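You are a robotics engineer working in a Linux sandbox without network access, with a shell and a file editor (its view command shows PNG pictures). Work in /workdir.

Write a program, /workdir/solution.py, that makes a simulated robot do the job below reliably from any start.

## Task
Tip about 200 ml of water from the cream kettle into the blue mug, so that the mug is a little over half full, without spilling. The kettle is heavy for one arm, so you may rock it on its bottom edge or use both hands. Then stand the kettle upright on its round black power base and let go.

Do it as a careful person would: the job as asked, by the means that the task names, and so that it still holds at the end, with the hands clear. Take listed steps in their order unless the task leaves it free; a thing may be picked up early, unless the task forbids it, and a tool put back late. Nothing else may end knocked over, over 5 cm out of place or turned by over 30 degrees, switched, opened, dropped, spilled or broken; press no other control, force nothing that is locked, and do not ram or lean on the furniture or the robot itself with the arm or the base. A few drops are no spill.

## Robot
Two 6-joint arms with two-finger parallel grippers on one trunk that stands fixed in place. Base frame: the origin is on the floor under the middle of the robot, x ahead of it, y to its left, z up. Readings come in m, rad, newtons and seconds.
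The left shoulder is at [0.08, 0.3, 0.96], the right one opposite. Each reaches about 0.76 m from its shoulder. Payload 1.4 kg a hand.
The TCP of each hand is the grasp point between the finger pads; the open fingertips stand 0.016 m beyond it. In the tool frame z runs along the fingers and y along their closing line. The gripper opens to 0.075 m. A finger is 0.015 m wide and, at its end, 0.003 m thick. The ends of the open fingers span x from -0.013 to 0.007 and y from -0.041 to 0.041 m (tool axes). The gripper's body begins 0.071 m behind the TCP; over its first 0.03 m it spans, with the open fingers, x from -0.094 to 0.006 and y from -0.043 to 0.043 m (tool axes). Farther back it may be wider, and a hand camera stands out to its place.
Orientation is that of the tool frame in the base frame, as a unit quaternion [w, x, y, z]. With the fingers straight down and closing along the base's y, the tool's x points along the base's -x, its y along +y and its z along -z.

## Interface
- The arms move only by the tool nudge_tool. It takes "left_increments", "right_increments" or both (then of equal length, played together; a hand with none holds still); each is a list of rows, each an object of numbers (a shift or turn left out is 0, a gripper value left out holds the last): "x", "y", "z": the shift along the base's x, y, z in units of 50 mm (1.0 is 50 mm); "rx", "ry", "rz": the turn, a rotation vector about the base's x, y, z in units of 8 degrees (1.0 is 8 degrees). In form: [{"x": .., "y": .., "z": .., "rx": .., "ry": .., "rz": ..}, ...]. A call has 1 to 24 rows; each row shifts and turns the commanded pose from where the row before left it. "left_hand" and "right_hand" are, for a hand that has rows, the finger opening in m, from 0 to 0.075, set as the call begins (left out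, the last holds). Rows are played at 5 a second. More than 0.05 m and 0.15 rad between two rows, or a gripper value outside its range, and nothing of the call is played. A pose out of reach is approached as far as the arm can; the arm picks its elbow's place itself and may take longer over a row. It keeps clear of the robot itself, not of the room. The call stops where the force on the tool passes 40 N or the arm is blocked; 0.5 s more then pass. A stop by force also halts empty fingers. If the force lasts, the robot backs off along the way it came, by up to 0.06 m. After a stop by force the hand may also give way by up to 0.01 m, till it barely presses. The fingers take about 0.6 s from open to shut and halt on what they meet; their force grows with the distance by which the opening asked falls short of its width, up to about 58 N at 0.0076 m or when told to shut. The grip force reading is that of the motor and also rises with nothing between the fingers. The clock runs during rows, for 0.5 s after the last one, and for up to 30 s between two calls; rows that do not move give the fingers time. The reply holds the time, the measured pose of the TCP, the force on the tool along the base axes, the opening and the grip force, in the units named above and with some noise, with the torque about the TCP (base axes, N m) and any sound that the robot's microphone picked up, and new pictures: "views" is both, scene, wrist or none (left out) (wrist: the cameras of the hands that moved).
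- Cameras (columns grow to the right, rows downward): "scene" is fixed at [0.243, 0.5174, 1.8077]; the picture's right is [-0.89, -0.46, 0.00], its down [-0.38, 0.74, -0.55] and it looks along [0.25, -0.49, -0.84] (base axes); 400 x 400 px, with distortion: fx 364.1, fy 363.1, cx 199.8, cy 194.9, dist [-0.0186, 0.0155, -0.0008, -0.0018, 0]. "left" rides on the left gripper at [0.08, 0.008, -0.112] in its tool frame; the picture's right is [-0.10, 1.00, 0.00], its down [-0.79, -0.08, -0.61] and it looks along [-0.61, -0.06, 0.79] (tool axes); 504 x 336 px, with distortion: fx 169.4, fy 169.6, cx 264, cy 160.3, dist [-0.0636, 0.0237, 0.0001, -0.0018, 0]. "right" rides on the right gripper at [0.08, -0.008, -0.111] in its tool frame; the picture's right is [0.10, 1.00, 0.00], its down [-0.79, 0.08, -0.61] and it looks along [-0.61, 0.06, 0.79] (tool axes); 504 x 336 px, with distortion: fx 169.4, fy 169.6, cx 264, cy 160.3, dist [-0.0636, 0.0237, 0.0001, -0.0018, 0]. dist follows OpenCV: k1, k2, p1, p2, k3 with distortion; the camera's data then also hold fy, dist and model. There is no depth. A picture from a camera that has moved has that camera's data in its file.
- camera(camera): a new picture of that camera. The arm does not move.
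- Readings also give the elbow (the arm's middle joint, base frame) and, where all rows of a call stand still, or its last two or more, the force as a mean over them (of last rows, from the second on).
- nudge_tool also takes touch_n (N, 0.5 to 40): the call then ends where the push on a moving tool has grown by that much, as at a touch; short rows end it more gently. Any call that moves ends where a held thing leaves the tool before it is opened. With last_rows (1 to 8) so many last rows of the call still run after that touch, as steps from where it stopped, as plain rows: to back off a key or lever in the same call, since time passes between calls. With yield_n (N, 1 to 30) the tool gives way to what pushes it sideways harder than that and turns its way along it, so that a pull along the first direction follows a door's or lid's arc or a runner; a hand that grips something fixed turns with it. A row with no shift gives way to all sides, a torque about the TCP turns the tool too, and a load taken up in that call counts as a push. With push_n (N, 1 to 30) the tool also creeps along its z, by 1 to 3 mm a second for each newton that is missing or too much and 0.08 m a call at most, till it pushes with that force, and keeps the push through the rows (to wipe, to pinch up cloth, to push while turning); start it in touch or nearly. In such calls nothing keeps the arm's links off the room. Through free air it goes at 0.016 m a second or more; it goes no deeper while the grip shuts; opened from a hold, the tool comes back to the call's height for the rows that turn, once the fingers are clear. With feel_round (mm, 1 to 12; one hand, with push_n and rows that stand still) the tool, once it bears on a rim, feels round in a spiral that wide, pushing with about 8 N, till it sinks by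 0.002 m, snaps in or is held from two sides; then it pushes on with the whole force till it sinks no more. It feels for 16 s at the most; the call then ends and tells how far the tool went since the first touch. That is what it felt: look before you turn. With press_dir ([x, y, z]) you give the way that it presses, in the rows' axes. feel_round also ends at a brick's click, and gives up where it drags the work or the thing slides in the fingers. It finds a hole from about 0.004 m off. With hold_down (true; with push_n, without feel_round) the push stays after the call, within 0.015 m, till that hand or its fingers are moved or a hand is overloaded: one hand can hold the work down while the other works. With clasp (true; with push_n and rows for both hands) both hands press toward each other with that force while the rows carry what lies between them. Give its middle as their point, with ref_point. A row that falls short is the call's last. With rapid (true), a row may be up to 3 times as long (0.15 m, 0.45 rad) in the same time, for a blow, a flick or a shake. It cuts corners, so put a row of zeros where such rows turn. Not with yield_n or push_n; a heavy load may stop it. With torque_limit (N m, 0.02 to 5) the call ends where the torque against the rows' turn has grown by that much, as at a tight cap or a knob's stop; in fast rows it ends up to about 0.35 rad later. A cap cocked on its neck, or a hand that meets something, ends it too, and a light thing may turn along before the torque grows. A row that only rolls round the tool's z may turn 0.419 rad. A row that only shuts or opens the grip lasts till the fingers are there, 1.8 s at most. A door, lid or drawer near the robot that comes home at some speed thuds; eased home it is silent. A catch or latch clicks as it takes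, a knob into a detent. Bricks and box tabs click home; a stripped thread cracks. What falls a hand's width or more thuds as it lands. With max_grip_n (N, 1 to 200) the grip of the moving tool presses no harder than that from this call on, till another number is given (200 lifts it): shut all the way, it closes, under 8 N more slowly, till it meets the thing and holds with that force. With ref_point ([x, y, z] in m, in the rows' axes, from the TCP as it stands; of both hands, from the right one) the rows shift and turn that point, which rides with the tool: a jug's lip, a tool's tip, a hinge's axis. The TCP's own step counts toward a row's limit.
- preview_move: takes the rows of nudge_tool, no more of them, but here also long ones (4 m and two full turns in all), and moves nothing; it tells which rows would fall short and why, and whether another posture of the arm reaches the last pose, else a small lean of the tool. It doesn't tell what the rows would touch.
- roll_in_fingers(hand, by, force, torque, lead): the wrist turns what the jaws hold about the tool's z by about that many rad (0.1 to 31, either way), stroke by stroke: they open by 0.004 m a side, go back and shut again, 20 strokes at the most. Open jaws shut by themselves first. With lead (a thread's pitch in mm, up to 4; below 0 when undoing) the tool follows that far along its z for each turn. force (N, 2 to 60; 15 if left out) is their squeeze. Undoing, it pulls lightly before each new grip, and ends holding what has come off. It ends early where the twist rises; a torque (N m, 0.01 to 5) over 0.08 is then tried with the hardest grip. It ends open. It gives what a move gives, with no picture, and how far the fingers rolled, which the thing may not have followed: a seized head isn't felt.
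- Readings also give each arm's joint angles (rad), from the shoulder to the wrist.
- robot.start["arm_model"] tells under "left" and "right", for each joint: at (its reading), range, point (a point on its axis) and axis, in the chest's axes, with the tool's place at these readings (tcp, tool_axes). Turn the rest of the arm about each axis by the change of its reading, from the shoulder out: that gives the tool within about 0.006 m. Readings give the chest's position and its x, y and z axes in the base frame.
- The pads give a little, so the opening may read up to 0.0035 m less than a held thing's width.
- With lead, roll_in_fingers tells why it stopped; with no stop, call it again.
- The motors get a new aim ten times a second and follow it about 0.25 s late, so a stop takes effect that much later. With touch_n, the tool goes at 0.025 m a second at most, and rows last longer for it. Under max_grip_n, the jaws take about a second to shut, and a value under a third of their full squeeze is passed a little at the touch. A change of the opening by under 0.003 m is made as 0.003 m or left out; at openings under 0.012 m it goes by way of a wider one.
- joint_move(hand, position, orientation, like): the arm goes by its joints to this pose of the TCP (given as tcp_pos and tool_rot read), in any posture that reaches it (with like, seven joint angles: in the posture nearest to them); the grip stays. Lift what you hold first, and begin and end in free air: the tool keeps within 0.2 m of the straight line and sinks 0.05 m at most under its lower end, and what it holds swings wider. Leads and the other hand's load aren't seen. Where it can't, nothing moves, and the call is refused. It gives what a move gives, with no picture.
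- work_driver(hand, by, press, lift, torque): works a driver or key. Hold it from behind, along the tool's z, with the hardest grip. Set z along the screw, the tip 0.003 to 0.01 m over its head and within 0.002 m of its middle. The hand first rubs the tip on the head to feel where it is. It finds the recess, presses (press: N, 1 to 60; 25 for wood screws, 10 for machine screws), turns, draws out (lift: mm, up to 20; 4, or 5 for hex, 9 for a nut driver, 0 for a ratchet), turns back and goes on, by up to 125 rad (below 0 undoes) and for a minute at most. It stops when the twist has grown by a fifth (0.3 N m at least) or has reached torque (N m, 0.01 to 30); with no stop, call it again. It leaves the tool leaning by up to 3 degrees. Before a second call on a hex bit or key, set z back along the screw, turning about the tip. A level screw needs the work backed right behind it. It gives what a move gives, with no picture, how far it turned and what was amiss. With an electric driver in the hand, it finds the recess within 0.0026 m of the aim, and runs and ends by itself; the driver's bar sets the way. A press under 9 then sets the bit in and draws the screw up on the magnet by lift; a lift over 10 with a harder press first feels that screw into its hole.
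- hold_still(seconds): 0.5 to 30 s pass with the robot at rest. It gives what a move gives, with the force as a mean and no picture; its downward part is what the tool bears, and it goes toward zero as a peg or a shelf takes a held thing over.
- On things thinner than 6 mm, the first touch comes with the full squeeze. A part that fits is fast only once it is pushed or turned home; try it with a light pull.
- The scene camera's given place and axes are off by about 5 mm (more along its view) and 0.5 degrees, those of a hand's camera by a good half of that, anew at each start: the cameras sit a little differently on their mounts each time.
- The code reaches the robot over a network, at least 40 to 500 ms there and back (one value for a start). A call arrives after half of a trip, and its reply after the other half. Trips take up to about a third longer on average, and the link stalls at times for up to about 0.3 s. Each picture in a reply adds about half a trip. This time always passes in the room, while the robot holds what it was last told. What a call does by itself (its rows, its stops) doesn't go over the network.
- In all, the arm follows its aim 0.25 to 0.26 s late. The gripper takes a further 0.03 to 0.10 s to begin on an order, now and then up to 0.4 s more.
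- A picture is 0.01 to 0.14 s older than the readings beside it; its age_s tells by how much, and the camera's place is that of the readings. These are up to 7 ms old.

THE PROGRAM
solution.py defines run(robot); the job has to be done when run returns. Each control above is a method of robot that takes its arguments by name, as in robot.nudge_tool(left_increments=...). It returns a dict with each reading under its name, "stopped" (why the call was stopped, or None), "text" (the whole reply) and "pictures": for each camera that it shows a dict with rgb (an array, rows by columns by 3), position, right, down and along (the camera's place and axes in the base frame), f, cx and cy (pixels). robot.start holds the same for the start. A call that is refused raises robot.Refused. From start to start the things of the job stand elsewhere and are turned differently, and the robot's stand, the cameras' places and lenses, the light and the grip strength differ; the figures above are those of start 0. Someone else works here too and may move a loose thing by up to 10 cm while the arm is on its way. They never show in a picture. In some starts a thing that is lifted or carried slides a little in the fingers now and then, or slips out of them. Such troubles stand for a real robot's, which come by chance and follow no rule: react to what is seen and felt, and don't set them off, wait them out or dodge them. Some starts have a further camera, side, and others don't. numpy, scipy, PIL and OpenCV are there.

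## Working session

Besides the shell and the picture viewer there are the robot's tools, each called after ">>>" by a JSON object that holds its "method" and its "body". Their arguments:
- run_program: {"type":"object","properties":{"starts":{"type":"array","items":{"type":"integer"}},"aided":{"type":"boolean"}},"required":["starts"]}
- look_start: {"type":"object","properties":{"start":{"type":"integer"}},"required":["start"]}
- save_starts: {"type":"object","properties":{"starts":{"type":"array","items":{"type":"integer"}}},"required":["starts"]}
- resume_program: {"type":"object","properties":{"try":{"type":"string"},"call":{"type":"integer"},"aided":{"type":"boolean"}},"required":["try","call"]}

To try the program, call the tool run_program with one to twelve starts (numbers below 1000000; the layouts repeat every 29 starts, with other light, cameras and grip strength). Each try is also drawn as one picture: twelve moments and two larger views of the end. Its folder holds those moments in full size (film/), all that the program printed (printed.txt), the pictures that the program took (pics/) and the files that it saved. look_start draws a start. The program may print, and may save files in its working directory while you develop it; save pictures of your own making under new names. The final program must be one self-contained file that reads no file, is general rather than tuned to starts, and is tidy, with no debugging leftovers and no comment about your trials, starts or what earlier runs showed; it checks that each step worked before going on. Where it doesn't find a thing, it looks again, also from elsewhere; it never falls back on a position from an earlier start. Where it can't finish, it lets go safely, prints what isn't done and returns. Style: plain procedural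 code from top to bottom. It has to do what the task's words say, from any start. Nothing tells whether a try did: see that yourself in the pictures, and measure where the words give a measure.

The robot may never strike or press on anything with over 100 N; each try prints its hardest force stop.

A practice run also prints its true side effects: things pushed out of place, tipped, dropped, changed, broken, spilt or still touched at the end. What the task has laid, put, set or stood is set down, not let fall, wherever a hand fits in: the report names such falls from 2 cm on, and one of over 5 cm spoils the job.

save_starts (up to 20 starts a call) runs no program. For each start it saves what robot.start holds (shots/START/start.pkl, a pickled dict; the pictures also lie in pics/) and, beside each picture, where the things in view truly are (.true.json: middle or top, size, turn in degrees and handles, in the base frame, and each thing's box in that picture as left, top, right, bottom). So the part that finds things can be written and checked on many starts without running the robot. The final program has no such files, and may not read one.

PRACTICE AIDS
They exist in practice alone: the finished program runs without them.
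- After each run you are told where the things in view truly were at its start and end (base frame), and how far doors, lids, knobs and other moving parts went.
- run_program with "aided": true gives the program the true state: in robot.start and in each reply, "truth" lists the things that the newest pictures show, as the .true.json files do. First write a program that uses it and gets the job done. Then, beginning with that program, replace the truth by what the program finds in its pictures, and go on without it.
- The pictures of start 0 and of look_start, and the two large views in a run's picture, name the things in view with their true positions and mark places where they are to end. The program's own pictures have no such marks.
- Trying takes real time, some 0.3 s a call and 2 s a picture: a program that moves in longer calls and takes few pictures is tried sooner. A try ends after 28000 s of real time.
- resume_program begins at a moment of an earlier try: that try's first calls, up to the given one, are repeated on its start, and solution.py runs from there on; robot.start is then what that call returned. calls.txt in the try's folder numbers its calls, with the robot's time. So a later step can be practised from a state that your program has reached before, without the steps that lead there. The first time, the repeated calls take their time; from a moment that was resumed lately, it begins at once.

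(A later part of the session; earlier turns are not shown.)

```bash
cd /workdir && cat src/30_plan.py src/40_take.py | cut -c1-200
```

```text
# Places on the kettle, in its own axes, and its weight with the water in N.
TOE, LIP = np.array([0.08, 0, 0]), np.array([0.0767, 0, 0.196])
BAR, KNOB = np.array([-0.1235, 0, 0.13]), np.array([0.013, 0, 0.215])
HAND_ON_BAR = about("y", 3.1 * DEG) @ hand(-85 * DEG, -5 * DEG)
MIDDLE_OF_MASS, WEIGHT = np.array([-0.004, 0, 0.085]), 14.0
RESTING, POISED = 0.15, 0.35

# Balls (x, y, z, radius) that cover a hand in its tool axes and the kettle in its own.
HAND_BALLS = np.array([[-0.003, 0, 0, 0.02], [-0.025, 0, -0.035, 0.04], [-0.044, 0, -0.09, 0.062],
                       [-0.044, 0, -0.15, 0.05], [0.07, 0, -0.115, 0.035], [0.025, 0, -0.13, 0.03]])
KETTLE_BALLS = np.array([[0, 0, 0.04, 0.09], [0, 0, 0.11, 0.08], [0, 0, 0.175, 0.07], [0.06, 0, 0.185, 0.025],
                         [-0.11, 0, 0.06, 0.035], [-0.11, 0, 0.15, 0.04]])
CAMERA_PLACE = {"left": np.array([0.08, 0.008, -0.112]), "right": np.array([0.08, -0.008, -0.111])}
CAMERA_AXES = np.array([[0, 1, 0], [-0.79, 0, -0.61], [-0.61, 0, 0.79]])
OTHER = {"left": "right", "right": "left"}


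def kettle_with(local, point, spout, tilt):
    """The kettle's origin and axes when a place on it is at point."""
    axes = kettle_axes(spout, tilt)
    return point - axes @ local, axes


def hand_on(origin, axes):
    """The hand's pose that goes with a pose of the held kettle."""
    place, tool = state["grasp"]
    return origin + axes @ place, axes @ tool


def kettle_in(point, axes):
    """The pose of the held kettle that goes with a pose of the hand."""
    place, tool = state["grasp"]
    return point - axes @ tool.T @ place, axes @ tool.T


def held_kettle(side, hand_pose=actual):
    return kettle_in(*hand_pose(side))


def carrying_load(origin, axes):
    lever = axes @ (MIDDLE_OF_MASS - state["grasp"][0])
    return state["weight"] * np.r_[UP, np.cross(lever, UP)]


def sag(side, kettle, load):
    """The way from the hand to its command when it holds the kettle in this pose."""
    joints = joints_to(side, *hand_on(*kettle))[0]
    return pose_for(side, joints + give(side, joints, load) + DROOP)[0] - pose_for(side, joints)[0]


def placed(balls, origin, axes):
    return np.c_[origin + balls[:, :3] @ axes.T, balls[:, 3]]


def arm_balls(side, place, axes):
    points = arm_points(side, joints_for(side, place, axes)[0])[0]
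    links = np.vstack([np.linspace(a, b, 5) for a, b in zip(points[:3], points[1:4])])
    return np.vstack([placed(HAND_BALLS, place, axes), np.c_[links, np.full(len(links), 0.045)]])


def gap(first, second):
    return (np.linalg.norm(first[:, None, :3] - second[None, :, :3], axis=2) - first[:, None, 3] - second[None, :, 3]).min()


def lip_pose(values):
    """The kettle's origin and axes for its lip's place and its spout bearing, tilt and lean."""
    axes = kettle_axes(*values[3:])
    return values[:3] - axes @ LIP, axes


def lip_values(origin, axes):
    return np.r_[origin + axes @ LIP, Rotation.from_matrix(axes).as_euler("ZXY")[[0, 2, 1]]]


def tipped_kettle(values):
    return [(kettle_outline, *lip_pose(values))]


def pouring_values(mug, spout, tilt, higher=0.0):
    """The lip is over the mug's near half, as low as it can be with the foot clear of what lies on the bench."""
    drop = (kettle_axes(spout, tilt) @ (LIP - TOE))[2]
    lip = np.r_[mug[:2], max(BENCH + 0.125, BENCH + 0.085 + drop) + higher] - 0.014 * unit(spout)
    return np.r_[lip, spout, tilt, 0.0]


def pouring_cost(side, mug, spout):
    """Low where the arm sags little, has room to move and is far from its wrist's limits."""
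    worst = 0
    for tilt in np.array([45, 65, 85]) * DEG:
        kettle = lip_pose(pouring_values(mug, spout, tilt))
        joints, spare = joints_to(side, *hand_on(*kettle))
        room = np.minimum(joints - JOINT_LOW, JOINT_HIGH - joints).min()
        balls = placed(KETTLE_BALLS, *kettle)
        worst = max(worst, np.linalg.norm(sag(side, kettle, carrying_load(*kettle))) + 0.15 * max(abs(joints[4]) - 66 * DEG, 0)
                    + 0.5 * max(12 * DEG - room, 0) + 2 * max(0.03 - spare, 0) + max(0.13 - (balls[:, 0] - balls[:, 3]).min(), 0))
    return worst


def pouring_way(side, mug):
    """The best bearing for the spout."""
    spouts = bearing(np.r_[mug[:2], 0] - SHOULDER[side]) + np.arange(-20, 121, 4) * DEG
    return min(spouts, key=lambda spout: pouring_cost(side, mug, spout))


def view_margin(points, eye, axes):
    """How far points lie inside the part of a hand's picture that its shut fingers leave free, as a tangent."""
    right, down, along = CAMERA_AXES @ axes.T @ (points - eye).T
    across, down = np.abs(right) / np.maximum(along, 0.01), down / np.maximum(along, 0.01)
    return np.min([1.35 - across, 0.9 - np.abs(down), 0.8 * (across - 0.75 * down - 0.21)])


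def watching_pose(side, mug, spout):
    """A pose from which this hand's camera looks into the mug and at the lip, clear of the kettle and the other arm."""
    sweep = [lip_pose(pouring_values(mug, spout, tilt * DEG, higher)) for tilt, higher in ((45, 0.06), (65, 0), (85, 0), (50, 0))]
    busy = np.vstack([np.vstack([placed(KETTLE_BALLS, *pose), arm_balls(OTHER[side], *hand_on(*pose))]) for pose in sweep])
    rim = np.r_[mug[:2], BENCH + MUG_HEIGHT]
    busy = np.vstack([busy, np.r_[rim, 0.04], np.r_[state["kettle"][:2], BENCH, 0.25]])
    wanted = rim + np.vstack([ring(0.04, -0.08, 8), ring(0.04, 0, 8), ring(0.02, 0.05, 4)])
    lid = sweep[1][0] + ring(0.06, 0.2, 8) @ sweep[1][1].T

    def pose(choice):
        around, elevation, distance, heading, pitch, roll = choice
        eye = rim + distance * (np.cos(elevation) * unit(around) + np.sin(elevation) * UP)
        axes = hand(bearing(rim - SHOULDER[side]) + heading, pitch, roll)
        return eye - axes @ CAMERA_PLACE[side], axes

    def cost(choice):
        (around, elevation, distance), (place, axes) = choice[:3], pose(choice)
        eye, balls = place + axes @ CAMERA_PLACE[side], arm_balls(side, place, axes)
        lowest = (balls[:6, 2] - balls[:6, 3]).min()
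        return (20 * max(0.03 - spare_reach(side, place, axes), 0) + 50 * max(0.035 - gap(balls, busy), 0)
                + 20 * max(BENCH + 0.13 - lowest, 0) + 3 * abs(distance - 0.18) + 2 * abs(elevation - 50 * DEG)
                + 0.8 * max(abs(wrap(around - spout)) - 98 * DEG, 0) + 3 * max(0.15 - view_margin(wanted, eye, axes), 0)
                + max(0.05 - view_margin(lid, eye, axes), 0))

    around = bearing(SHOULDER[side] - rim)
    bounds = [(around - 2.2, around + 2.2), (0.6, 1.2), (0.15, 0.3), (-1.4, 1.4), (-0.4, 1.5), (-2.0, 2.0)]
    results = [differential_evolution(cost, bounds, popsize=8, maxiter=80, seed=seed, polish=False) for seed in range(3)]
    return pose(min(results, key=lambda result: result.fun).x)


def park(robot, side, swing=35 * DEG):
    """Folds an arm up and out of the way."""
    swing *= np.sign(SHOULDER[side][1])
    place = sent(side)[0]
    if place[2] < BENCH + 0.11:
        move(robot, side, np.r_[place[:2], BENCH + 0.12])
    return move(robot, side, SHOULDER[side] + 0.27 * unit(swing) + 0.16 * UP, hand(swing, 50 * DEG))


def find(robot, model, likeness, extra=(), near=None):
    """Searches the fixed cameras' pictures for a thing. Gives its values and the picture that showed it."""
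    for camera in state["fixed"]:
        picture = look(robot, camera)
        values = search(picture, model, likeness, extra, near)
        if values is not None:
            return values, picture
    return None, None


def find_anywhere(robot, model, likeness, extra=(), free=tuple(SHOULDER)):
    """As find; if need be, it moves the free arms out of the way and looks with their cameras too."""
    values = find(robot, model, likeness, extra)[0]
    for swing in (70 * DEG, -15 * DEG, 15 * DEG):
        for side in free:
            if values is None and park(robot, side, swing):
                values = find(robot, model, likeness, extra)[0]
            if values is None:
                values = search(look(robot, side), model, likeness, extra)
    return values


def kettle_pose():
    x, y, spout = state["kettle"][:3]
    return np.array([x, y, FOOT]), kettle_axes(spout)


def sight_kettle(robot, side):
    """Finds the standing kettle anew, and where this hand truly is beside it."""
    values, picture = find(robot, standing_kettle, kettle_likeness, (0.003, 0.003), state["kettle"])
    pictures = ([] if values is None else [picture]) + [look(robot, side)]
    values = fit(pictures, standing_kettle, state["kettle"] if values is None else values, [0.02, 0.02, 0.15, 0.003, 0.003],
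                 16 if joint_error(side).any() else 44, 8)
    if values is not None:
        state["kettle"], state["base"] = values, values[:2] + values[3:]
    return values is not None


def kettle_stays(robot):
    """Just before a grasp: False if a fixed camera shows that the kettle has been moved."""
    values = find(robot, standing_kettle, kettle_likeness, (0.003, 0.003), state["kettle"])[0]
    return values is None or flat(values - state["kettle"]) < 0.012


def face_kettle(robot, side):
    """Looks at the kettle from well back, and from elsewhere if that fails."""
    for aside in (0, 20, -20):
        centre = kettle_pose()[0]
        heading = bearing(centre - SHOULDER[side]) + aside * DEG
        move(robot, side, centre - 0.3 * unit(heading) + 0.24 * UP, hand(heading, 45 * DEG), opening=0.06)
        settle(robot, side, 0.008)
        if sight_kettle(robot, side):
            return True
        park(robot, side)
        values = find_anywhere(robot, standing_kettle, kettle_likeness, (0.003, 0.003))
        if values is None:
            break
        state["kettle"] = values
    return False


def handy_spout(side):
    """The spout's bearing at which this hand reaches the standing kettle's handle best."""
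    return bearing(np.r_[state["base"], 0] - SHOULDER[side]) + 58 * DEG


def carrying_side():
    """The left hand if it reaches the handle well, as the kettle then stays on the open side of the arm."""
    return "left" if spare_reach("left", *hand_on(np.r_[state["base"], FOOT], kettle_axes(handy_spout("left")))) > 0.025 else "right"


def wanted_turn():
    return wrap(handy_spout(state["carrier"]) - state["kettle"][2])


def knob_stroke(side):
    """The grasp on the knob and the turn that the arm's reach allows in one go. At full stretch the fingertips have to do."""
    (centre, axes), angle, choices = kettle_pose(), wanted_turn(), []
    knob = centre + axes @ KNOB
    for half in np.linspace(min(abs(angle) / 2, 30 * DEG), min(abs(angle) / 2, 8 * DEG), 8):
        for short in (0, 0.003, 0.006, 0.009):
            tool, spin = hand(bearing(knob - SHOULDER[side]) - np.sign(angle) * half, -7 * DEG), about("z", 2 * np.sign(angle) * half)
            place = knob - short * tool[:, 2]
            spare = min(spare_reach(side, place, tool), spare_reach(side, centre + spin @ (place - centre), spin @ tool))
            choices.append((0.02 * half - 0.6 * short + min(spare, 0.01) + min(spare, 0.002), place, tool, 2 * np.sign(angle) * half))
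    return max(choices, key=lambda choice: choice[0])[1:]


def let_go(robot, side, opening):
    """Opens the fingers once the arm has stopped pushing."""
    for _ in range(4):
        restart_from_here(side, told=state[side]["told"])
        follow(robot, side, [sent(side)] * 3)
        set_fingers(robot, side, opening)
        if grip_width(side) > opening - 0.008:
            break


def turn_once(robot, side):
    """Takes the lid's knob and turns the kettle on its base by one stroke."""
    place, axes, angle = knob_stroke(side)
    heading, before = bearing(axes[:, 2]), kettle_pose()[0]
    move(robot, side, place - 0.15 * unit(heading) + 0.035 * UP, hand(heading, 27 * DEG))
    if not sight_kettle(robot, side) or flat(kettle_pose()[0] - before) > 0.025:
        return
    place, axes, angle = knob_stroke(side)
    if (move(robot, side, place - 0.07 * unit(heading) + 0.025 * UP, axes, 3 * DEG) and kettle_stays(robot)
            and move(robot, side, place - 0.015 * unit(heading) + 0.012 * UP, axes, 2 * DEG) and move(robot, side, place, axes, 1.5 * DEG)):
        settle(robot, side, 0.004)
        set_fingers(robot, side, 0.0, 50, 7)
        DEBUG_SAY(robot, side, f"knob spare {spare_reach(side, place, axes) * 1000:.0f} turn {angle / DEG:.0f}")
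        if 0.008 < grip_width(side) < 0.028:
            centre, shares = kettle_pose()[0], np.r_[eased(int(abs(angle) / (3 * DEG)) + 2), 1, 1]
            spins = [about("z", angle * share) for share in shares]
            follow(robot, side, [(centre + spin @ (place - centre), spin @ axes) for spin in spins],
                   loads=[np.r_[0, 0, 0, 0, 0, 0.3 * np.sign(angle)]] * len(spins))
            DEBUG_SAY(robot, side, "turned")
        let_go(robot, side, 0.06)
    place, axes = sent(side)
    move(robot, side, place + 0.02 * UP - 0.025 * axes[:, 2], pace=2 * DEG)
    move(robot, side, place + 0.03 * UP - 0.11 * axes[:, 2], pace=3 * DEG)


def turn_kettle(robot):
    """With the nearer hand, turns the kettle till its handle suits the hand that is to carry it."""
    side = min(SHOULDER, key=lambda side: flat(kettle_pose()[0] - SHOULDER[side]))
    for strokes_left in range(8, -1, -1):
        seen = face_kettle(robot, side)
        if not seen or abs(wanted_turn()) < 9 * DEG or not strokes_left:
            break
        turn_once(robot, side)
    park(robot, side)
    return seen and abs(wanted_turn()) < 25 * DEG


def handle_grasp():
    origin, axes = kettle_pose()
    return origin + axes @ BAR, axes @ HAND_ON_BAR


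def holds_handle(side):
    return 0.016 < grip_width(side) < 0.029


def note_grasp(side, origin, axes):
    place, tool = actual(side)
    state["grasp"] = axes.T @ (place - origin), axes.T @ tool


def see_grasp(robot, side):
    """Measures in the hand's own picture how the kettle sits in the fingers."""
    origin, axes = held_kettle(side)

    def kettle_in_hand(values):
        turned = axes @ turn(values[3:])
        return [(kettle_outline, origin + axes @ BAR + values[:3] - turned @ BAR, turned)]

    values = fit([look(robot, side, [side])], kettle_in_hand, np.zeros(6), [0.002, 0.007, 0.007, 0.3, 0.04, 0.3], 8, 24, learn=False)
    if values is not None:
        note_grasp(side, *kettle_in_hand(values)[0][1:])
    return values is not None


def take_handle(robot, side):
    """Takes the handle from the side, one finger between it and the kettle."""
    before, axes = handle_grasp()
    heading = bearing(axes[:, 2])
    move(robot, side, before - 0.14 * unit(heading) + 0.08 * UP, hand(heading + 10 * DEG, 30 * DEG), opening=0.05)
    if not sight_kettle(robot, side) or flat(handle_grasp()[0] - before) > 0.025:
        return False
    place, axes = handle_grasp()
    if (move(robot, side, place - 0.07 * axes[:, 2] + 0.05 * UP, axes) and move(robot, side, place - 0.05 * axes[:, 2], pace=2 * DEG)
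            and settle(robot, side) and kettle_stays(robot) and move(robot, side, place, axes, 2 * DEG) and settle(robot, side)):
        set_fingers(robot, side, 0.0, rows=6)
        DEBUG_SAY(robot, side, "handle")
        note_grasp(side, *kettle_pose())
        if holds_handle(side) and see_grasp(robot, side):
            return True
        let_go(robot, side, 0.05)
    leave_handle(robot, side)
    return False


def leave_handle(robot, side):
    place, axes = sent(side)
    move(robot, side, place - 0.055 * axes[:, 2], pace=2 * DEG)
    move(robot, side, place - 0.09 * axes[:, 2] + 0.11 * UP)
```

```bash
cd /workdir && cat src/50_carry.py src/60_pour.py | cut -c1-200
```

```text
def resting_load(origin, axes, share):
    """What the hand exerts to balance the kettle on its toe and to take a share of its weight off the toe."""
    lever = axes @ (state["grasp"][0] - TOE)
    way = np.cross(axes[:, 1], lever)
    moment = np.cross(axes @ (MIDDLE_OF_MASS - TOE), state["weight"] * UP) @ axes[:, 1]
    load = share * carrying_load(origin, axes) + (1 - share) * np.r_[moment * way / (way @ way), 0, 0, 0]
    return load * min(np.arccos(min(axes[2, 2], 1)) / (4 * DEG), 1)


def in_air(origin, axes):
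    return (origin + axes @ TOE)[2] > FOOT + 0.035


def carry(robot, side, poses, shares=1.0):
    """Takes the held kettle through poses, bearing these shares of its weight. False if it was lost or stopped on the way."""
    loads = [resting_load(*pose, share) for pose, share in zip(poses, np.broadcast_to(shares, len(poses)))]
    if follow(robot, side, [hand_on(*pose) for pose in poses], loads=loads):
        return holds_handle(side)
    if not holds_handle(side):
        return False
    if not in_air(*held_kettle(side)):
        return "blocked" in state["reply"]["stopped"] and np.linalg.norm(actual(side)[0] - hand_on(*poses[-1])[0]) < 0.045
    state["reply"] = robot.hold_still(seconds=1.5)
    joints = read_joints(side)
    restart_from_here(side, told=pose_for(side, joints + DROOP + 0.9 * give(side, joints, carrying_load(*held_kettle(side)))))
    return False


def flight(side, resting):
    """Poses from the kettle on its toe into the air. Stretched out, the arm sags too far to pause, so it goes in one call:
    the shoulder draws it up, and the wrist turns across."""
    low = joints_for(side, *hand_on(*on_toe(resting)))[0]
    swing, shoulder, elbow = low[0] + 8 * DEG, 0.0, min(low[2], 75 * DEG)
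    axes = hand_on(UP, kettle_axes(swing + 14 * DEG, 35 * DEG))[1]
    high = joints_for(side, SHOULDER[side] + 0.4 * unit(swing) + axes @ WRIST_TO_TCP, axes)[0]
    high[1:4] = shoulder, elbow, high[1:4].sum() - shoulder - elbow
    return [kettle_in(*pose_for(side, low + (high - low) * share ** np.array([2, 1, 1, 1, 2, 2]))) for share in np.r_[0, 0, eased(19), 1]]


def swing_kettle(robot, side, goal):
    """Carries the kettle through the air to these values of lip and angles."""
    for _ in range(2):
        start = lip_values(*held_kettle(side, sent))
        way = np.r_[goal[:3] - start[:3], wrap(goal[3:] - start[3:])]
        count = int(max(np.linalg.norm(way[:3]) / 0.015, np.abs(way[3:]).max() / (2 * DEG))) + 2
        if holds_handle(side) and carry(robot, side, [lip_pose(start + way * share) for share in np.r_[eased(count), 1]]):
            return True
    return False


def on_toe(values):
    """The kettle's origin and axes for the x and y of its toe on the base, its spout bearing and its tilt."""
    return kettle_with(TOE, np.r_[values[:2], FOOT], *values[2:])


def toe_values(ahead, spout, tilt):
    """The toe so far ahead of the base's middle."""
    return np.r_[state["base"] + ahead * unit(spout)[:2], spout, tilt]


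def rock(robot, side, values, upward):
    """Tips the standing kettle onto its toe, or lets it down from there."""
    shares = np.r_[eased(7), 1] if upward else np.r_[1 - eased(10), 0, 0]
    return carry(robot, side, [on_toe(values * [1, 1, 1, share]) for share in shares], RESTING * shares)


def walk(robot, side, start, goal, shares, rows=16):
    """Slides the toe across the base. The hand bears these shares of the weight before, meanwhile and after."""
    poses = [on_toe(start + (goal - start) * share) for share in np.r_[0, 0, eased(rows), 1, 1, 1, 1]]
    return carry(robot, side, poses, np.interp(np.arange(rows + 6), [-1, 2, rows + 2, rows + 4], np.array(shares)[[0, 1, 1, 2]]))


def over_base(side, ahead):
    """Where the kettle takes off and lands: tipped well forward, its handle turned toward the shoulder."""
    return toe_values(ahead, handy_spout(side) - 23 * DEG, 22 * DEG)


def lift_kettle(robot, side):
    """Rocks the kettle onto its toe, draws it back across the base till the shoulder can bear it, and lifts it."""
    origin, axes = kettle_pose()
    rocked, drawn = np.r_[(origin + axes @ TOE)[:2], state["kettle"][2], 9 * DEG], over_base(side, -0.05)
    poses = flight(side, drawn)
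    if rock(robot, side, rocked, True) and walk(robot, side, rocked, drawn, (RESTING, 0.55, POISED)):
        TELL(robot, side, "walked")
        carry(robot, side, poses, np.interp(np.arange(len(poses)), [-1, 2], [POISED, 1]))
        TELL(robot, side, "lifted")
    return holds_handle(side) and in_air(*held_kettle(side))


def sight_base(robot):
    values, picture = find(robot, bare_base, base_likeness, near=state["base"])
    if values is not None:
        values = fit([picture], bare_base, values[:2], [0.01, 0.01], 4, 1, learn=False)
    if values is not None:
        state["base"] = values
    return values is not None


def land_kettle(robot, side):
    """Finds the base again and brings the kettle down with its toe on the middle of it."""
    see_grasp(robot, side)
    sight_base(robot)
    for _ in range(3):
        base, poses = state["base"], flight(side, over_base(side, 0.0))[::-1]
        swing_kettle(robot, side, lip_values(*poses[0]))
        if not sight_base(robot) or flat(state["base"] - base) < 0.008:
            break
    if holds_handle(side):
        carry(robot, side, poses, np.interp(np.arange(len(poses)), [15, 19, 21], [1, 0.85, POISED]))
    TELL(robot, side, "landed")


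def seat_miss(robot, guess):
    """How far the kettle's foot is from the middle of its base and how much it leans; None if no camera shows it."""
    pictures = [look(robot, camera) for camera in state["fixed"]]
    for order in (pictures[::-1], pictures):
        values = fit(order, resting_kettle, np.r_[guess, 0, 0, state["base"]], [0.01, 0.01, 4 * DEG, 2 * DEG, 2 * DEG, 0.006, 0.006], 8, 4, learn=False)
        if values is not None:
            state["kettle"], state["base"] = np.r_[values[:3], values[5:] - values[:2]], values[5:]
            return values[:2] - values[5:], flat(values[3:5])
    return None


def seat_kettle(robot, side):
    """Slides the toe to the base's far rim and lets the kettle down; shifts it till it stands in the middle."""
    origin, axes = held_kettle(side, sent)
    start = np.r_[(origin + axes @ TOE)[:2], lip_values(origin, axes)[3:5]]
    seat = toe_values(TOE[0], handy_spout(side), 10 * DEG)
    if start[3] < 5 * DEG:
        start[3] = seat[3]
        rock(robot, side, start, True)
    walk(robot, side, start, seat, (POISED, 0.85, RESTING))
    for tries_left in range(4, -1, -1):
        rock(robot, side, seat, False)
        seen = seat_miss(robot, np.r_[held_kettle(side)[0][:2], seat[2]])
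        TELL(robot, side, f"down {seen}")
        if seen is None or (flat(seen[0]) < 0.005 and seen[1] < 1.5 * DEG) or not tries_left or not holds_handle(side):
            break
        start, seat = seat, seat - np.r_[1.3 * seen[0], 0, 0]
        rock(robot, side, start, True)
        walk(robot, side, start, seat, (RESTING, 0.9, RESTING), 6)


def kettle_seated(robot):
    seen = seat_miss(robot, state["kettle"][:3])
    return seen is not None and flat(seen[0]) < 0.009 and seen[1] < 1.8 * DEG


# The water's height above the bench at which to stop for 200 ml, what a degree more of tilt adds to it, and its weight per m.
FULL_LEVEL, LEVEL_PER_DEGREE, WEIGHT_PER_LEVEL = 0.057, 0.0065, 34.0
HEIGHTS = np.arange(0.01, 0.09, 0.0005)


def plan_pour(side, mug):
    state["mug"], state["spout"], state["dry_wall"] = mug, pouring_way(side, mug), None
    state["watch"] = watching_pose(OTHER[side], mug, state["spout"])


def sight_mug(robot, side):
    """Takes the free hand to where it can watch the pour and finds the mug anew. False if it isn't there."""
    move(robot, side, *state["watch"], opening=0.0)
    settle(robot, side, 0.005)
    pictures = [look(robot, camera) for camera in state["fixed"] + [side]]
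    values = fit(pictures, standing_mug, state["mug"], [0.008, 0.008, 0.1], 16 if joint_error(side).any() else 44, 8)
    if values is None or flat(values - state["mug"]) > 0.025:
        return False
    state["mug"] = values
    return True


def prepare_pour(robot, side):
    """With both hands free: finds the mug, plans the pour, and lets the watching hand learn its place beside the mug."""
    watcher, found = OTHER[side], False
    for _ in range(3):
        mug = find_anywhere(robot, standing_mug, mug_likeness)
        if mug is not None:
            plan_pour(side, mug)
            found = sight_mug(robot, watcher) and sight_mug(robot, watcher)
        park(robot, watcher)
        if found:
            break
    return found


def inner_wall(picture):
    """The mug's far inner wall unrolled, as the log of its colours, a row for each height; NaN where it is hidden."""
    camera, foot = true_camera(picture, state["errors"]), np.r_[state["mug"][:2], BENCH]
    eye = camera["position"] - foot
    points = ring(0.035, 0, 90)[25:66] @ about("z", bearing(-eye)).T + HEIGHTS[:, None, None] * UP
    at_rim = points + (eye - points) * (MUG_HEIGHT - points[..., 2:]) / (eye[2] - points[..., 2:])
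    colours = sample(cv2.GaussianBlur(picture["rgb"].astype(np.float32), (0, 0), 0.6), project(camera, foot + points))
    return np.where(np.linalg.norm(at_rim[..., :2], axis=2, keepdims=True) < 0.033, np.log(colours + 10), np.nan)


def water_level(wall, low, high):
    """The height between low and high under which the wall has turned bluer, and lighter or darker, in a sharp step. None if it hasn't."""
    change = wall - state["dry_wall"]
    steps = change[:-10] - change[10:]
    steps -= median_filter(np.nan_to_num(steps), (51, 1, 1))
    strength = cv2.blur(np.nan_to_num(2.5 * (steps[..., 2] - steps[..., 0]) + np.abs(steps.mean(2))), (3, 3))
    slants = np.round(np.linspace(-8, 8, 9)[:, None] * np.linspace(-1, 1, steps.shape[1])).astype(int)
    rows = np.clip(np.arange(len(steps))[:, None, None] + slants, 0, len(steps) - 1)
    lines = np.ma.array(strength, mask=np.isnan(steps[..., 0]))[rows, np.arange(steps.shape[1])]
    heights = HEIGHTS[5:-5]
    scores = (np.ma.median(lines, 2) * (lines.count(2) > 12)).filled(0).max(1) * (low < heights) * (heights < high)
    state["score"] = scores.max()
    return heights[np.argmax(scores)] if scores.max() > 0.085 else None


def read_level(picture, rise):
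    """Finds the mug in the watching hand's picture and notes the water's level; where that doesn't show, it has risen as expected.

    False if the mug isn't there."""
    mug = fit([picture], standing_mug, state["mug"], [0.003, 0.003, 0.05], 4, 1, learn=False)
    if mug is None:
        return False
    state["mug"] = mug
    wall, expected = inner_wall(picture), state["level"] + rise
    level = None if state["dry_wall"] is None else water_level(wall, state["level"] - 0.008, max(expected, 0.025) + 0.018)
    state["level"], state["level_seen"] = expected if level is None else level, level is not None
    if state["dry_wall"] is None or (not state["level"] and state["steepest"] < 61 * DEG):
        state["dry_wall"] = wall
    return True


def next_tilt(tilt):
    """The step in tilt: long while nothing can run out, shorter as the mug fills."""
    if tilt < max(58 * DEG, state["steepest"] - 8 * DEG):
        return 5 * DEG
    return 2 * DEG if not state["level"] else np.clip(0.6 * (FULL_LEVEL - state["level"]) / LEVEL_PER_DEGREE, 0.5, 1.3) * DEG


def pour(robot, side):
    """Tips the kettle step by step while the cameras show its lip over the mug, till the water is high enough."""
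    watcher, tilt, higher, misses = OTHER[side], 50 * DEG, 0.025, 0
    offset, bias = np.zeros(6), np.zeros(6)
    for _ in range(45):
        wanted = pouring_values(state["mug"], state["spout"], tilt, higher)
        if tilt > (89 if state["level"] else 81) * DEG or not swing_kettle(robot, side, wanted + offset):
            break
        rise = LEVEL_PER_DEGREE * max(tilt - state["steepest"], 0) / DEG if state["level"] else 0.0
        picture, state["steepest"] = look(robot, watcher), max(state["steepest"], tilt)
        there = read_level(picture, rise)
        DEBUG_POUR(robot, side, picture, tilt, bias)
        if not there or state["level"] > FULL_LEVEL:
            break
        held = lip_values(*held_kettle(side))
        pictures = [picture] + [look(robot, camera) for camera in state["fixed"][::-1]]
        seen = fit(pictures, tipped_kettle, held + bias, np.repeat([0.01, 3 * DEG], 3), 12, 3, learn=False)
        if seen is None:
            seen = fit(pictures[:1], tipped_kettle, held + bias, np.repeat([0.01, 3 * DEG], 3), 12, 8, learn=False)
        misses = misses + 1 if seen is None else 0
        if misses > 1:
            break
        if seen is not None:
            bias = seen - held
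            miss, dry = wanted - seen, tilt < 62 * DEG
            if dry or np.linalg.norm(miss[:3]) > 0.006:
                offset += 0.6 * miss * [1, 1, 1, 0, dry, dry]
            higher, tilt = 0.0, tilt + next_tilt(tilt) * (flat(miss) < 0.01 or tilt < 55 * DEG)
    state["weight"] = WEIGHT - WEIGHT_PER_LEVEL * state["level"]
    swing_kettle(robot, side, pouring_values(state["mug"], state["spout"], min(tilt, 60 * DEG)) + offset)
    swing_kettle(robot, side, waiting_values())
    picture = look(robot, watcher)
    read_level(picture, 0.0)
    DEBUG_POUR(robot, side, picture, 0, bias)


def waiting_values():
    return pouring_values(state["mug"], state["spout"], 45 * DEG, 0.06)


def follow_mug(robot, side):
    """With the kettle in hand: looks for the mug from where the watching hand is, then with that hand and the kettle out of the way."""
    mug = search(look(robot, OTHER[side]), standing_mug, mug_likeness, near=state["mug"])
    park(robot, OTHER[side])
    for aside in (waiting_values(), lip_values(*flight(side, over_base(side, 0.0))[-1])):
        if mug is None and swing_kettle(robot, side, aside):
            mug = find(robot, standing_mug, mug_likeness)[0]
    if mug is not None and flat(mug - state["mug"]) > 0.015:
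        plan_pour(side, mug)
    return mug is not None


def fill_mug(robot, side):
    """Carries the kettle to the mug and pours, following the mug if it has been moved."""
    for _ in range(4):
        if not swing_kettle(robot, side, waiting_values()):
            break
        see_grasp(robot, side)
        if sight_mug(robot, OTHER[side]):
            pour(robot, side)
        if state["level"] > FULL_LEVEL - 0.004 or not follow_mug(robot, side):
            break
    park(robot, OTHER[side])
```

```bash
cd /workdir && cat src/70_run.py src/dbg.py dev/mk.sh dev/t4.py dev/e41.py | cut -c1-200; ls runs | tail -8
```

```text
def get_ready(robot):
    """Sets up what is known at the start, folds both arms away and finds the kettle."""
    state.clear()
    state.update(reply=robot.start, fixed=[camera for camera in ("scene", "side") if camera == "scene" or camera in robot.start["pictures"]],
                 errors=np.zeros(48), doubt=np.diag(np.r_[HAND_DOUBT, HAND_DOUBT, FIXED_DOUBT, FIXED_DOUBT] ** 2),
                 grasp=(BAR, HAND_ON_BAR), weight=WEIGHT, level=0.0, level_seen=False, steepest=0.0)
    for side in SHOULDER:
        state[side] = {"way": np.zeros(6)}
        restart_from_here(side, told=measured(side))
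    for side in SHOULDER:
        park(robot, side)
        see_fingers(robot, side)
    state["kettle"] = find_anywhere(robot, standing_kettle, kettle_likeness, (0.003, 0.003))
    return state["kettle"] is not None


def run(robot):
    if not get_ready(robot):
        print("Not done: the kettle wasn't found, so nothing was poured.")
        return
    state["base"] = state["kettle"][:2]
    side = state["carrier"] = carrying_side()
    filled, seated = False, True
    for _ in range(4):
        if not turn_kettle(robot):
            break
        if not (filled or prepare_pour(robot, side)) or not face_kettle(robot, side):
            break
        if not take_handle(robot, side):
            continue
        if not filled and lift_kettle(robot, side):
            fill_mug(robot, side)
            land_kettle(robot, side)
        if holds_handle(side):
            seat_kettle(robot, side)
        let_go(robot, side, 0.05)
        leave_handle(robot, side)
        park(robot, side)
        filled, seated = state["level"] > FULL_LEVEL - 0.004, kettle_seated(robot)
        if filled and seated:
            print(f"Done: the water stands {state['level'] * 1000:.0f} mm high in the mug, and the kettle is on its base.")
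            return
    park(robot, side)
    if not filled:
        print("Not done: the mug hasn't got its 200 ml of water.")
    if not seated:
        print("Not done: the kettle wasn't seen to stand squarely on its base.")


import pickle
np.set_printoptions(precision=3, suppress=True, linewidth=170)
LOG = []; FITS = []; TRUTH = []
def fmt(v, n=1): return '[' + ' '.join(f'{x:.{n}f}' for x in v) + ']'
def truth():
    T = {}
    for t in TRUTH:
        if t['name'] == 'mug' and t['centre'][0] > 0.72: continue
        T[t['name']] = t
    return T
def true_kettle():
    k = truth()['kettle']; a = k['yaw'] * DEG
    return np.r_[k['centre'][:2], 0.876] - 0.0315 * unit(a), a
def true_pose():
    T = truth(); A, B = [], []
    for n, key, p in (('kettle', 'centre', (-0.0315, 0, 0.098)), ('kettle', 'handles', (-0.1255, 0, 0.113)), ('kettle lid', 'pivot', (-0.0617, 0, 0.199)),
                      ('kettle lid', 'centre', (-0.0037, -0.0005, 0.199)), ('kettle switch', 'pivot', (-0.036, 0.0625, 0.022)), ('kettle switch', 'centre', (-0.0555, 0.0963, 0.022))):
        if n in T and (key == 'pivot' or abs(T[n].get('now', 0)) < 0.5): A.append(p); B.append(np.reshape(T[n][key], -1))
    if len(A) < 2: return None
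    if len(A) == 2:
        k = T['kettle']; K = kettle_axes((k['yaw'] + 180) * DEG, k['tilt'] * DEG); return B[0] - K @ A[0], K
    A, B = np.array(A), np.array(B); K = Rotation.align_vectors(B - B.mean(0), A - A.mean(0))[0].as_matrix()
    return B.mean(0) - K @ A.mean(0), K
def angles(K):
    y = K[:, 1]; sp = bearing(y) - np.pi / 2; M = about('z', -sp) @ K
    return np.array([wrap(sp), np.arctan2(M[0, 2], M[0, 0]), np.arcsin(y[2])]) / DEG
def true_mug():
    k = truth()['mug']; a = k['yaw'] * DEG
    return np.r_[k['centre'][:2], 0.86] - 0.019 * unit(a), a
def DEBUG_FIT(pictures, model, values, prior, found, in_sight):
    n = 48; d = values - prior
    s = f"  fit{len(FITS)} {model.__name__[:9]} " + ' '.join(f"{p['camera'][:2]}{fmt(values[CAMERAS[p['camera']][:6]] / DEG) if p['camera'] in SHOULDER else ''}q{found[k]:.2f}/{in_sight[k]:.2f}" for k
    s += f" d{fmt(d[n:] * 1000, 0)}"
    if model is standing_kettle and 'kettle' in truth(): c, a = true_kettle(); s += f" err{fmt((values[n:n+2] - c[:2]) * 1000, 0)}{wrap(values[n+2] - a - np.pi) / DEG:.0f}"
    if VERBOSE: print(s)
    else: say(s)
    FITS.append(1)
    if len(POUR) > 2 and model in (standing_mug, tipped_kettle) and len(FITS) % 5 and found[-1] > 0.6: return
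    for k, p in enumerate(pictures):
        px, _, kinds, _ = outline_in(p, model, values); z = 2 if p['f'] < 250 else 3
        im = p['rgb'][..., ::-1].copy(); im[p['layers'][..., 2] < 0.5, 2] = 110; im = cv2.resize(im, None, fx=z, fy=z, interpolation=cv2.INTER_CUBIC); u = (px + 0.5) * z - 0.5
        for x, kk in zip(u, kinds): cv2.circle(im, tuple(np.round(x * 16).astype(int).tolist()), 16, [(0, 255, 0), (0, 255, 255), (0, 0, 255), (255, 0, 255)][int(kk)], -1, cv2.LINE_AA, 4)
        lo = np.clip(u.min(0) - 50, 0, [im.shape[1] - 50, im.shape[0] - 50]).astype(int); hi = np.maximum(u.max(0) + 50, lo + 50).astype(int)
        cv2.imwrite(f"fit{len(FITS)-1:02d}_{p['camera']}.jpg", im[lo[1]:hi[1], lo[0]:hi[0]])
VERBOSE = False
def DEBUG_SAY(robot, side, tag=''):
    r = state["reply"]; p, R = actual(side); w = sent(side); T = truth()
    s = f"{tag} #{robot.n} t{r['clock']:.0f} e{fmt((p-w[0])*1000,0)} r{fmt(turn_of(R@w[1].T)/DEG,0)} w{grip_width(side)*1000:.1f} lag{np.linalg.norm(state[side]['told'][0] - measured(side)[0]) * 1000:
    s += f" F{fmt(r[side + '_force'], 0)}"
    k = T.get('kettle')
    if k: s += f" K{fmt(true_kettle()[0][:2],3)} y{k['yaw']:.0f} t{k['tilt']}"
    k = T.get('kettle base')
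    if k: s += f" B{fmt(k['centre'][:2],3)} y{k['yaw']:.0f}"
    for n in ('kettle lid', 'kettle switch'):
        if n in T and abs(T[n]['now']) > 0.5: s += f" {n[7:]}{T[n]['now']}"
    say(s)
def fv(v): return fmt(v[:3] * 1000, 0) + fmt(wrap(v[3:]) / DEG)
def TELL(robot, side, tag=''):
    if TRUTH: robot.camera(camera='scene')
    DEBUG_SAY(robot, side, tag); tp = true_pose() if TRUTH else None
    if tp: h = held_kettle(side); say('    true', fmt(angles(tp[1])), 'true-held', fv(lip_values(*tp) - lip_values(*h)), 'toe', fmt((tp[0] + tp[1] @ TOE - h[0] - h[1] @ TOE) * 1000, 0), 'toe on base',
STATES = {}
RESUMED = None
class Spy:
    def __init__(self, robot):
        self.robot, self.start, self.Refused, self.n = robot, robot.start, robot.Refused, RESUMED[0] if RESUMED else 0
    def __getattr__(self, name):
        def call(*a, **k):
            r = getattr(self.robot, name)(*a, **k); self.n += 1
            if 'truth' in r: TRUTH[:] = r['truth']
            STATES[self.n] = pickle.dumps({k: v for k, v in state.items() if k not in ('reply', 'pictures')} | {'reply': {k: v for k, v in (r if 'clock' in r and 'left_tcp_pos' in r else state['reply'
            pickle.dump(STATES, open('states.pkl', 'wb'))
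            return r
        return call
def begin(robot):
    state["reply"] = robot.start; TRUTH[:] = robot.start.get('truth', [])
    if RESUMED: state.update(pickle.loads(RESUMED[1]))
    return Spy(robot)
POUR = []
def DEBUG_POUR(robot, side, picture, tilt, bias):
    level = state['level'] if state['level_seen'] else None
    held = lip_values(*held_kettle(side)); tp = true_pose() if TRUTH else None
    POUR.append(({k: v for k, v in picture.items() if k != 'layers'}, state['mug'], state['errors'], held + bias, tilt, level)); pickle.dump(POUR, open('pour.pkl', 'wb'))
    s = f"pour #{robot.n} t{tilt / DEG:.1f} seen{(held + bias)[4] / DEG:.1f} lip{fmt((held + bias - np.r_[state['mug'][:2], BENCH, 0, 0, 0])[:3] @ about('z', state['spout']) * 1000, 0)} lev{-1 if leve
    if tp and 'mug' in truth(): s += f" true{fmt((lip_values(*tp)[:3] - true_mug()[0]) @ about('z', state['spout']) * 1000, 0)}"
    say(s)
def say(*a): print(*a, file=open('log.txt', 'a'))
main = run
def run(robot): main(begin(robot))
#!/bin/sh
# mk.sh NAME [RUN CALL [KEY]]
cd /workdir; cat $(ls src/[1-8]*.py) src/dbg.py dev/$1.py > solution.py
[ -n "$2" ] && python -c "
import pickle;print('\\nRESUMED =',repr(($3,pickle.load(open('runs/$2/states.pkl','rb'))[${4:-$3}])))" >> solution.py
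python -c "import ast;ast.parse(open('solution.py').read())"
exec(open('/workdir/dev/rep.py').read())
run=sys.argv[1]; side=sys.argv[2]; last=None
for k in range(int(sys.argv[3]),int(sys.argv[4])+1):
    restore(run,k); r=state['reply']
    if r['clock']==last: continue
    last=r['clock']; tp=true_pose() if TRUTH else None; q=read_joints(side); told=joints_for(side,*state[side]['told'])[0]
    print(k,r['clock'],'q',fmt(q/DEG),'told-q',fmt((told-q)/DEG),'lag',fmt((state[side]['told'][0]-measured(side)[0])*1000,0),'F',fmt(r[side+'_force'],0),'M',fmt(r[side+'_moment']),f"w{grip_width(side
    if tp and 'kettle base' in truth(): print('      true',fmt(angles(tp[1])),'toe',fmt((tp[0]+tp[1]@TOE-np.r_[truth()['kettle base']['centre'][:2],FOOT])@about('z',angles(tp[1])[0]*DEG)*1000,0),'held
def quat(R): return Rotation.from_matrix(R).as_quat()[[3,0,1,2]].tolist()
def run(robot):
    robot = begin(robot); side='left'
    park(robot,'right')
    cur=[state[side]['told']]; Z=np.zeros(6)
    def show(tag,t0):
        r=state['reply']; p,A=measured(side); tp,tA=cur[0]
        say(tag,f"dt{r['clock']-t0:.1f} lag{fmt((tp-p)*1000,0)}{np.linalg.norm(tp-p)*1000:.0f} true{np.linalg.norm(tp-actual(side)[0])*1000:.0f} ang{np.linalg.norm(turn_of(tA@A.T))/DEG:.1f} q{fmt(read
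    def go(tag,rows,who='left',**k):
        t0=state['reply']['clock']; rows=np.array(rows,float).reshape(-1,6); before=cur[0]
        if who=='left':
            for r in rows: cur[0]=(cur[0][0]+r[:3]/1000,turn(r[3:]*DEG)@cur[0][1])
        state['reply']=robot.nudge_tool(**{who+'_increments':[dict(zip(("x","y","z","rx","ry","rz"),(r/[50,50,50,8,8,8]).tolist())) for r in rows]},**k)
        show(tag,t0)
        if state['reply']['stopped']: jm('  back',before)
    def jm(tag,told):
        t0=state['reply']['clock']
        try:
            state['reply']=robot.joint_move(hand=side,position=told[0].tolist(),orientation=quat(told[1])); cur[0]=told; show(tag,t0)
        except robot.Refused as e: say('refused',e)
    q=joints_for(side,*cur[0])[0]
    for k in range(1,5):
        jm(f'jm{k}',pose_for(side,q+np.array([0,2,-5,2,6,0])*k*DEG))
    go('still',[Z]*6)
    go('right',[[0,0,5,0,0,0]]*2+[Z]*4,'right')
    p,A=cur[0]
    for k in range(1,4): jm('jm small',(p,turn(A[:,2]*-k*DEG)@A))
    go('one 1mm',[[0,0,1,0,0,0]])
    go('one 4mm',[[0,0,4,0,0,0]])
    go('one rot',[np.r_[0,0,0,A[:,2]]])
    go('one 10mm',[[0,0,10,0,0,0]])
    go('two+0',[[0,0,-8,0,0,0]]*2+[Z])
    go('two+00',[[0,0,8,0,0,0]]*2+[Z]*2)
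    go('two+0000',[[0,0,-8,0,0,0]]*2+[Z]*4)
    go('slow',[[0,0,0.5,0,0,0]]*8)
    go('slow2',[[0,0,2,0,0,0]]*8)
060_start1
060_start14
060_start17
060_start2
060_start6
061_start2
062_start2
063_start2
```

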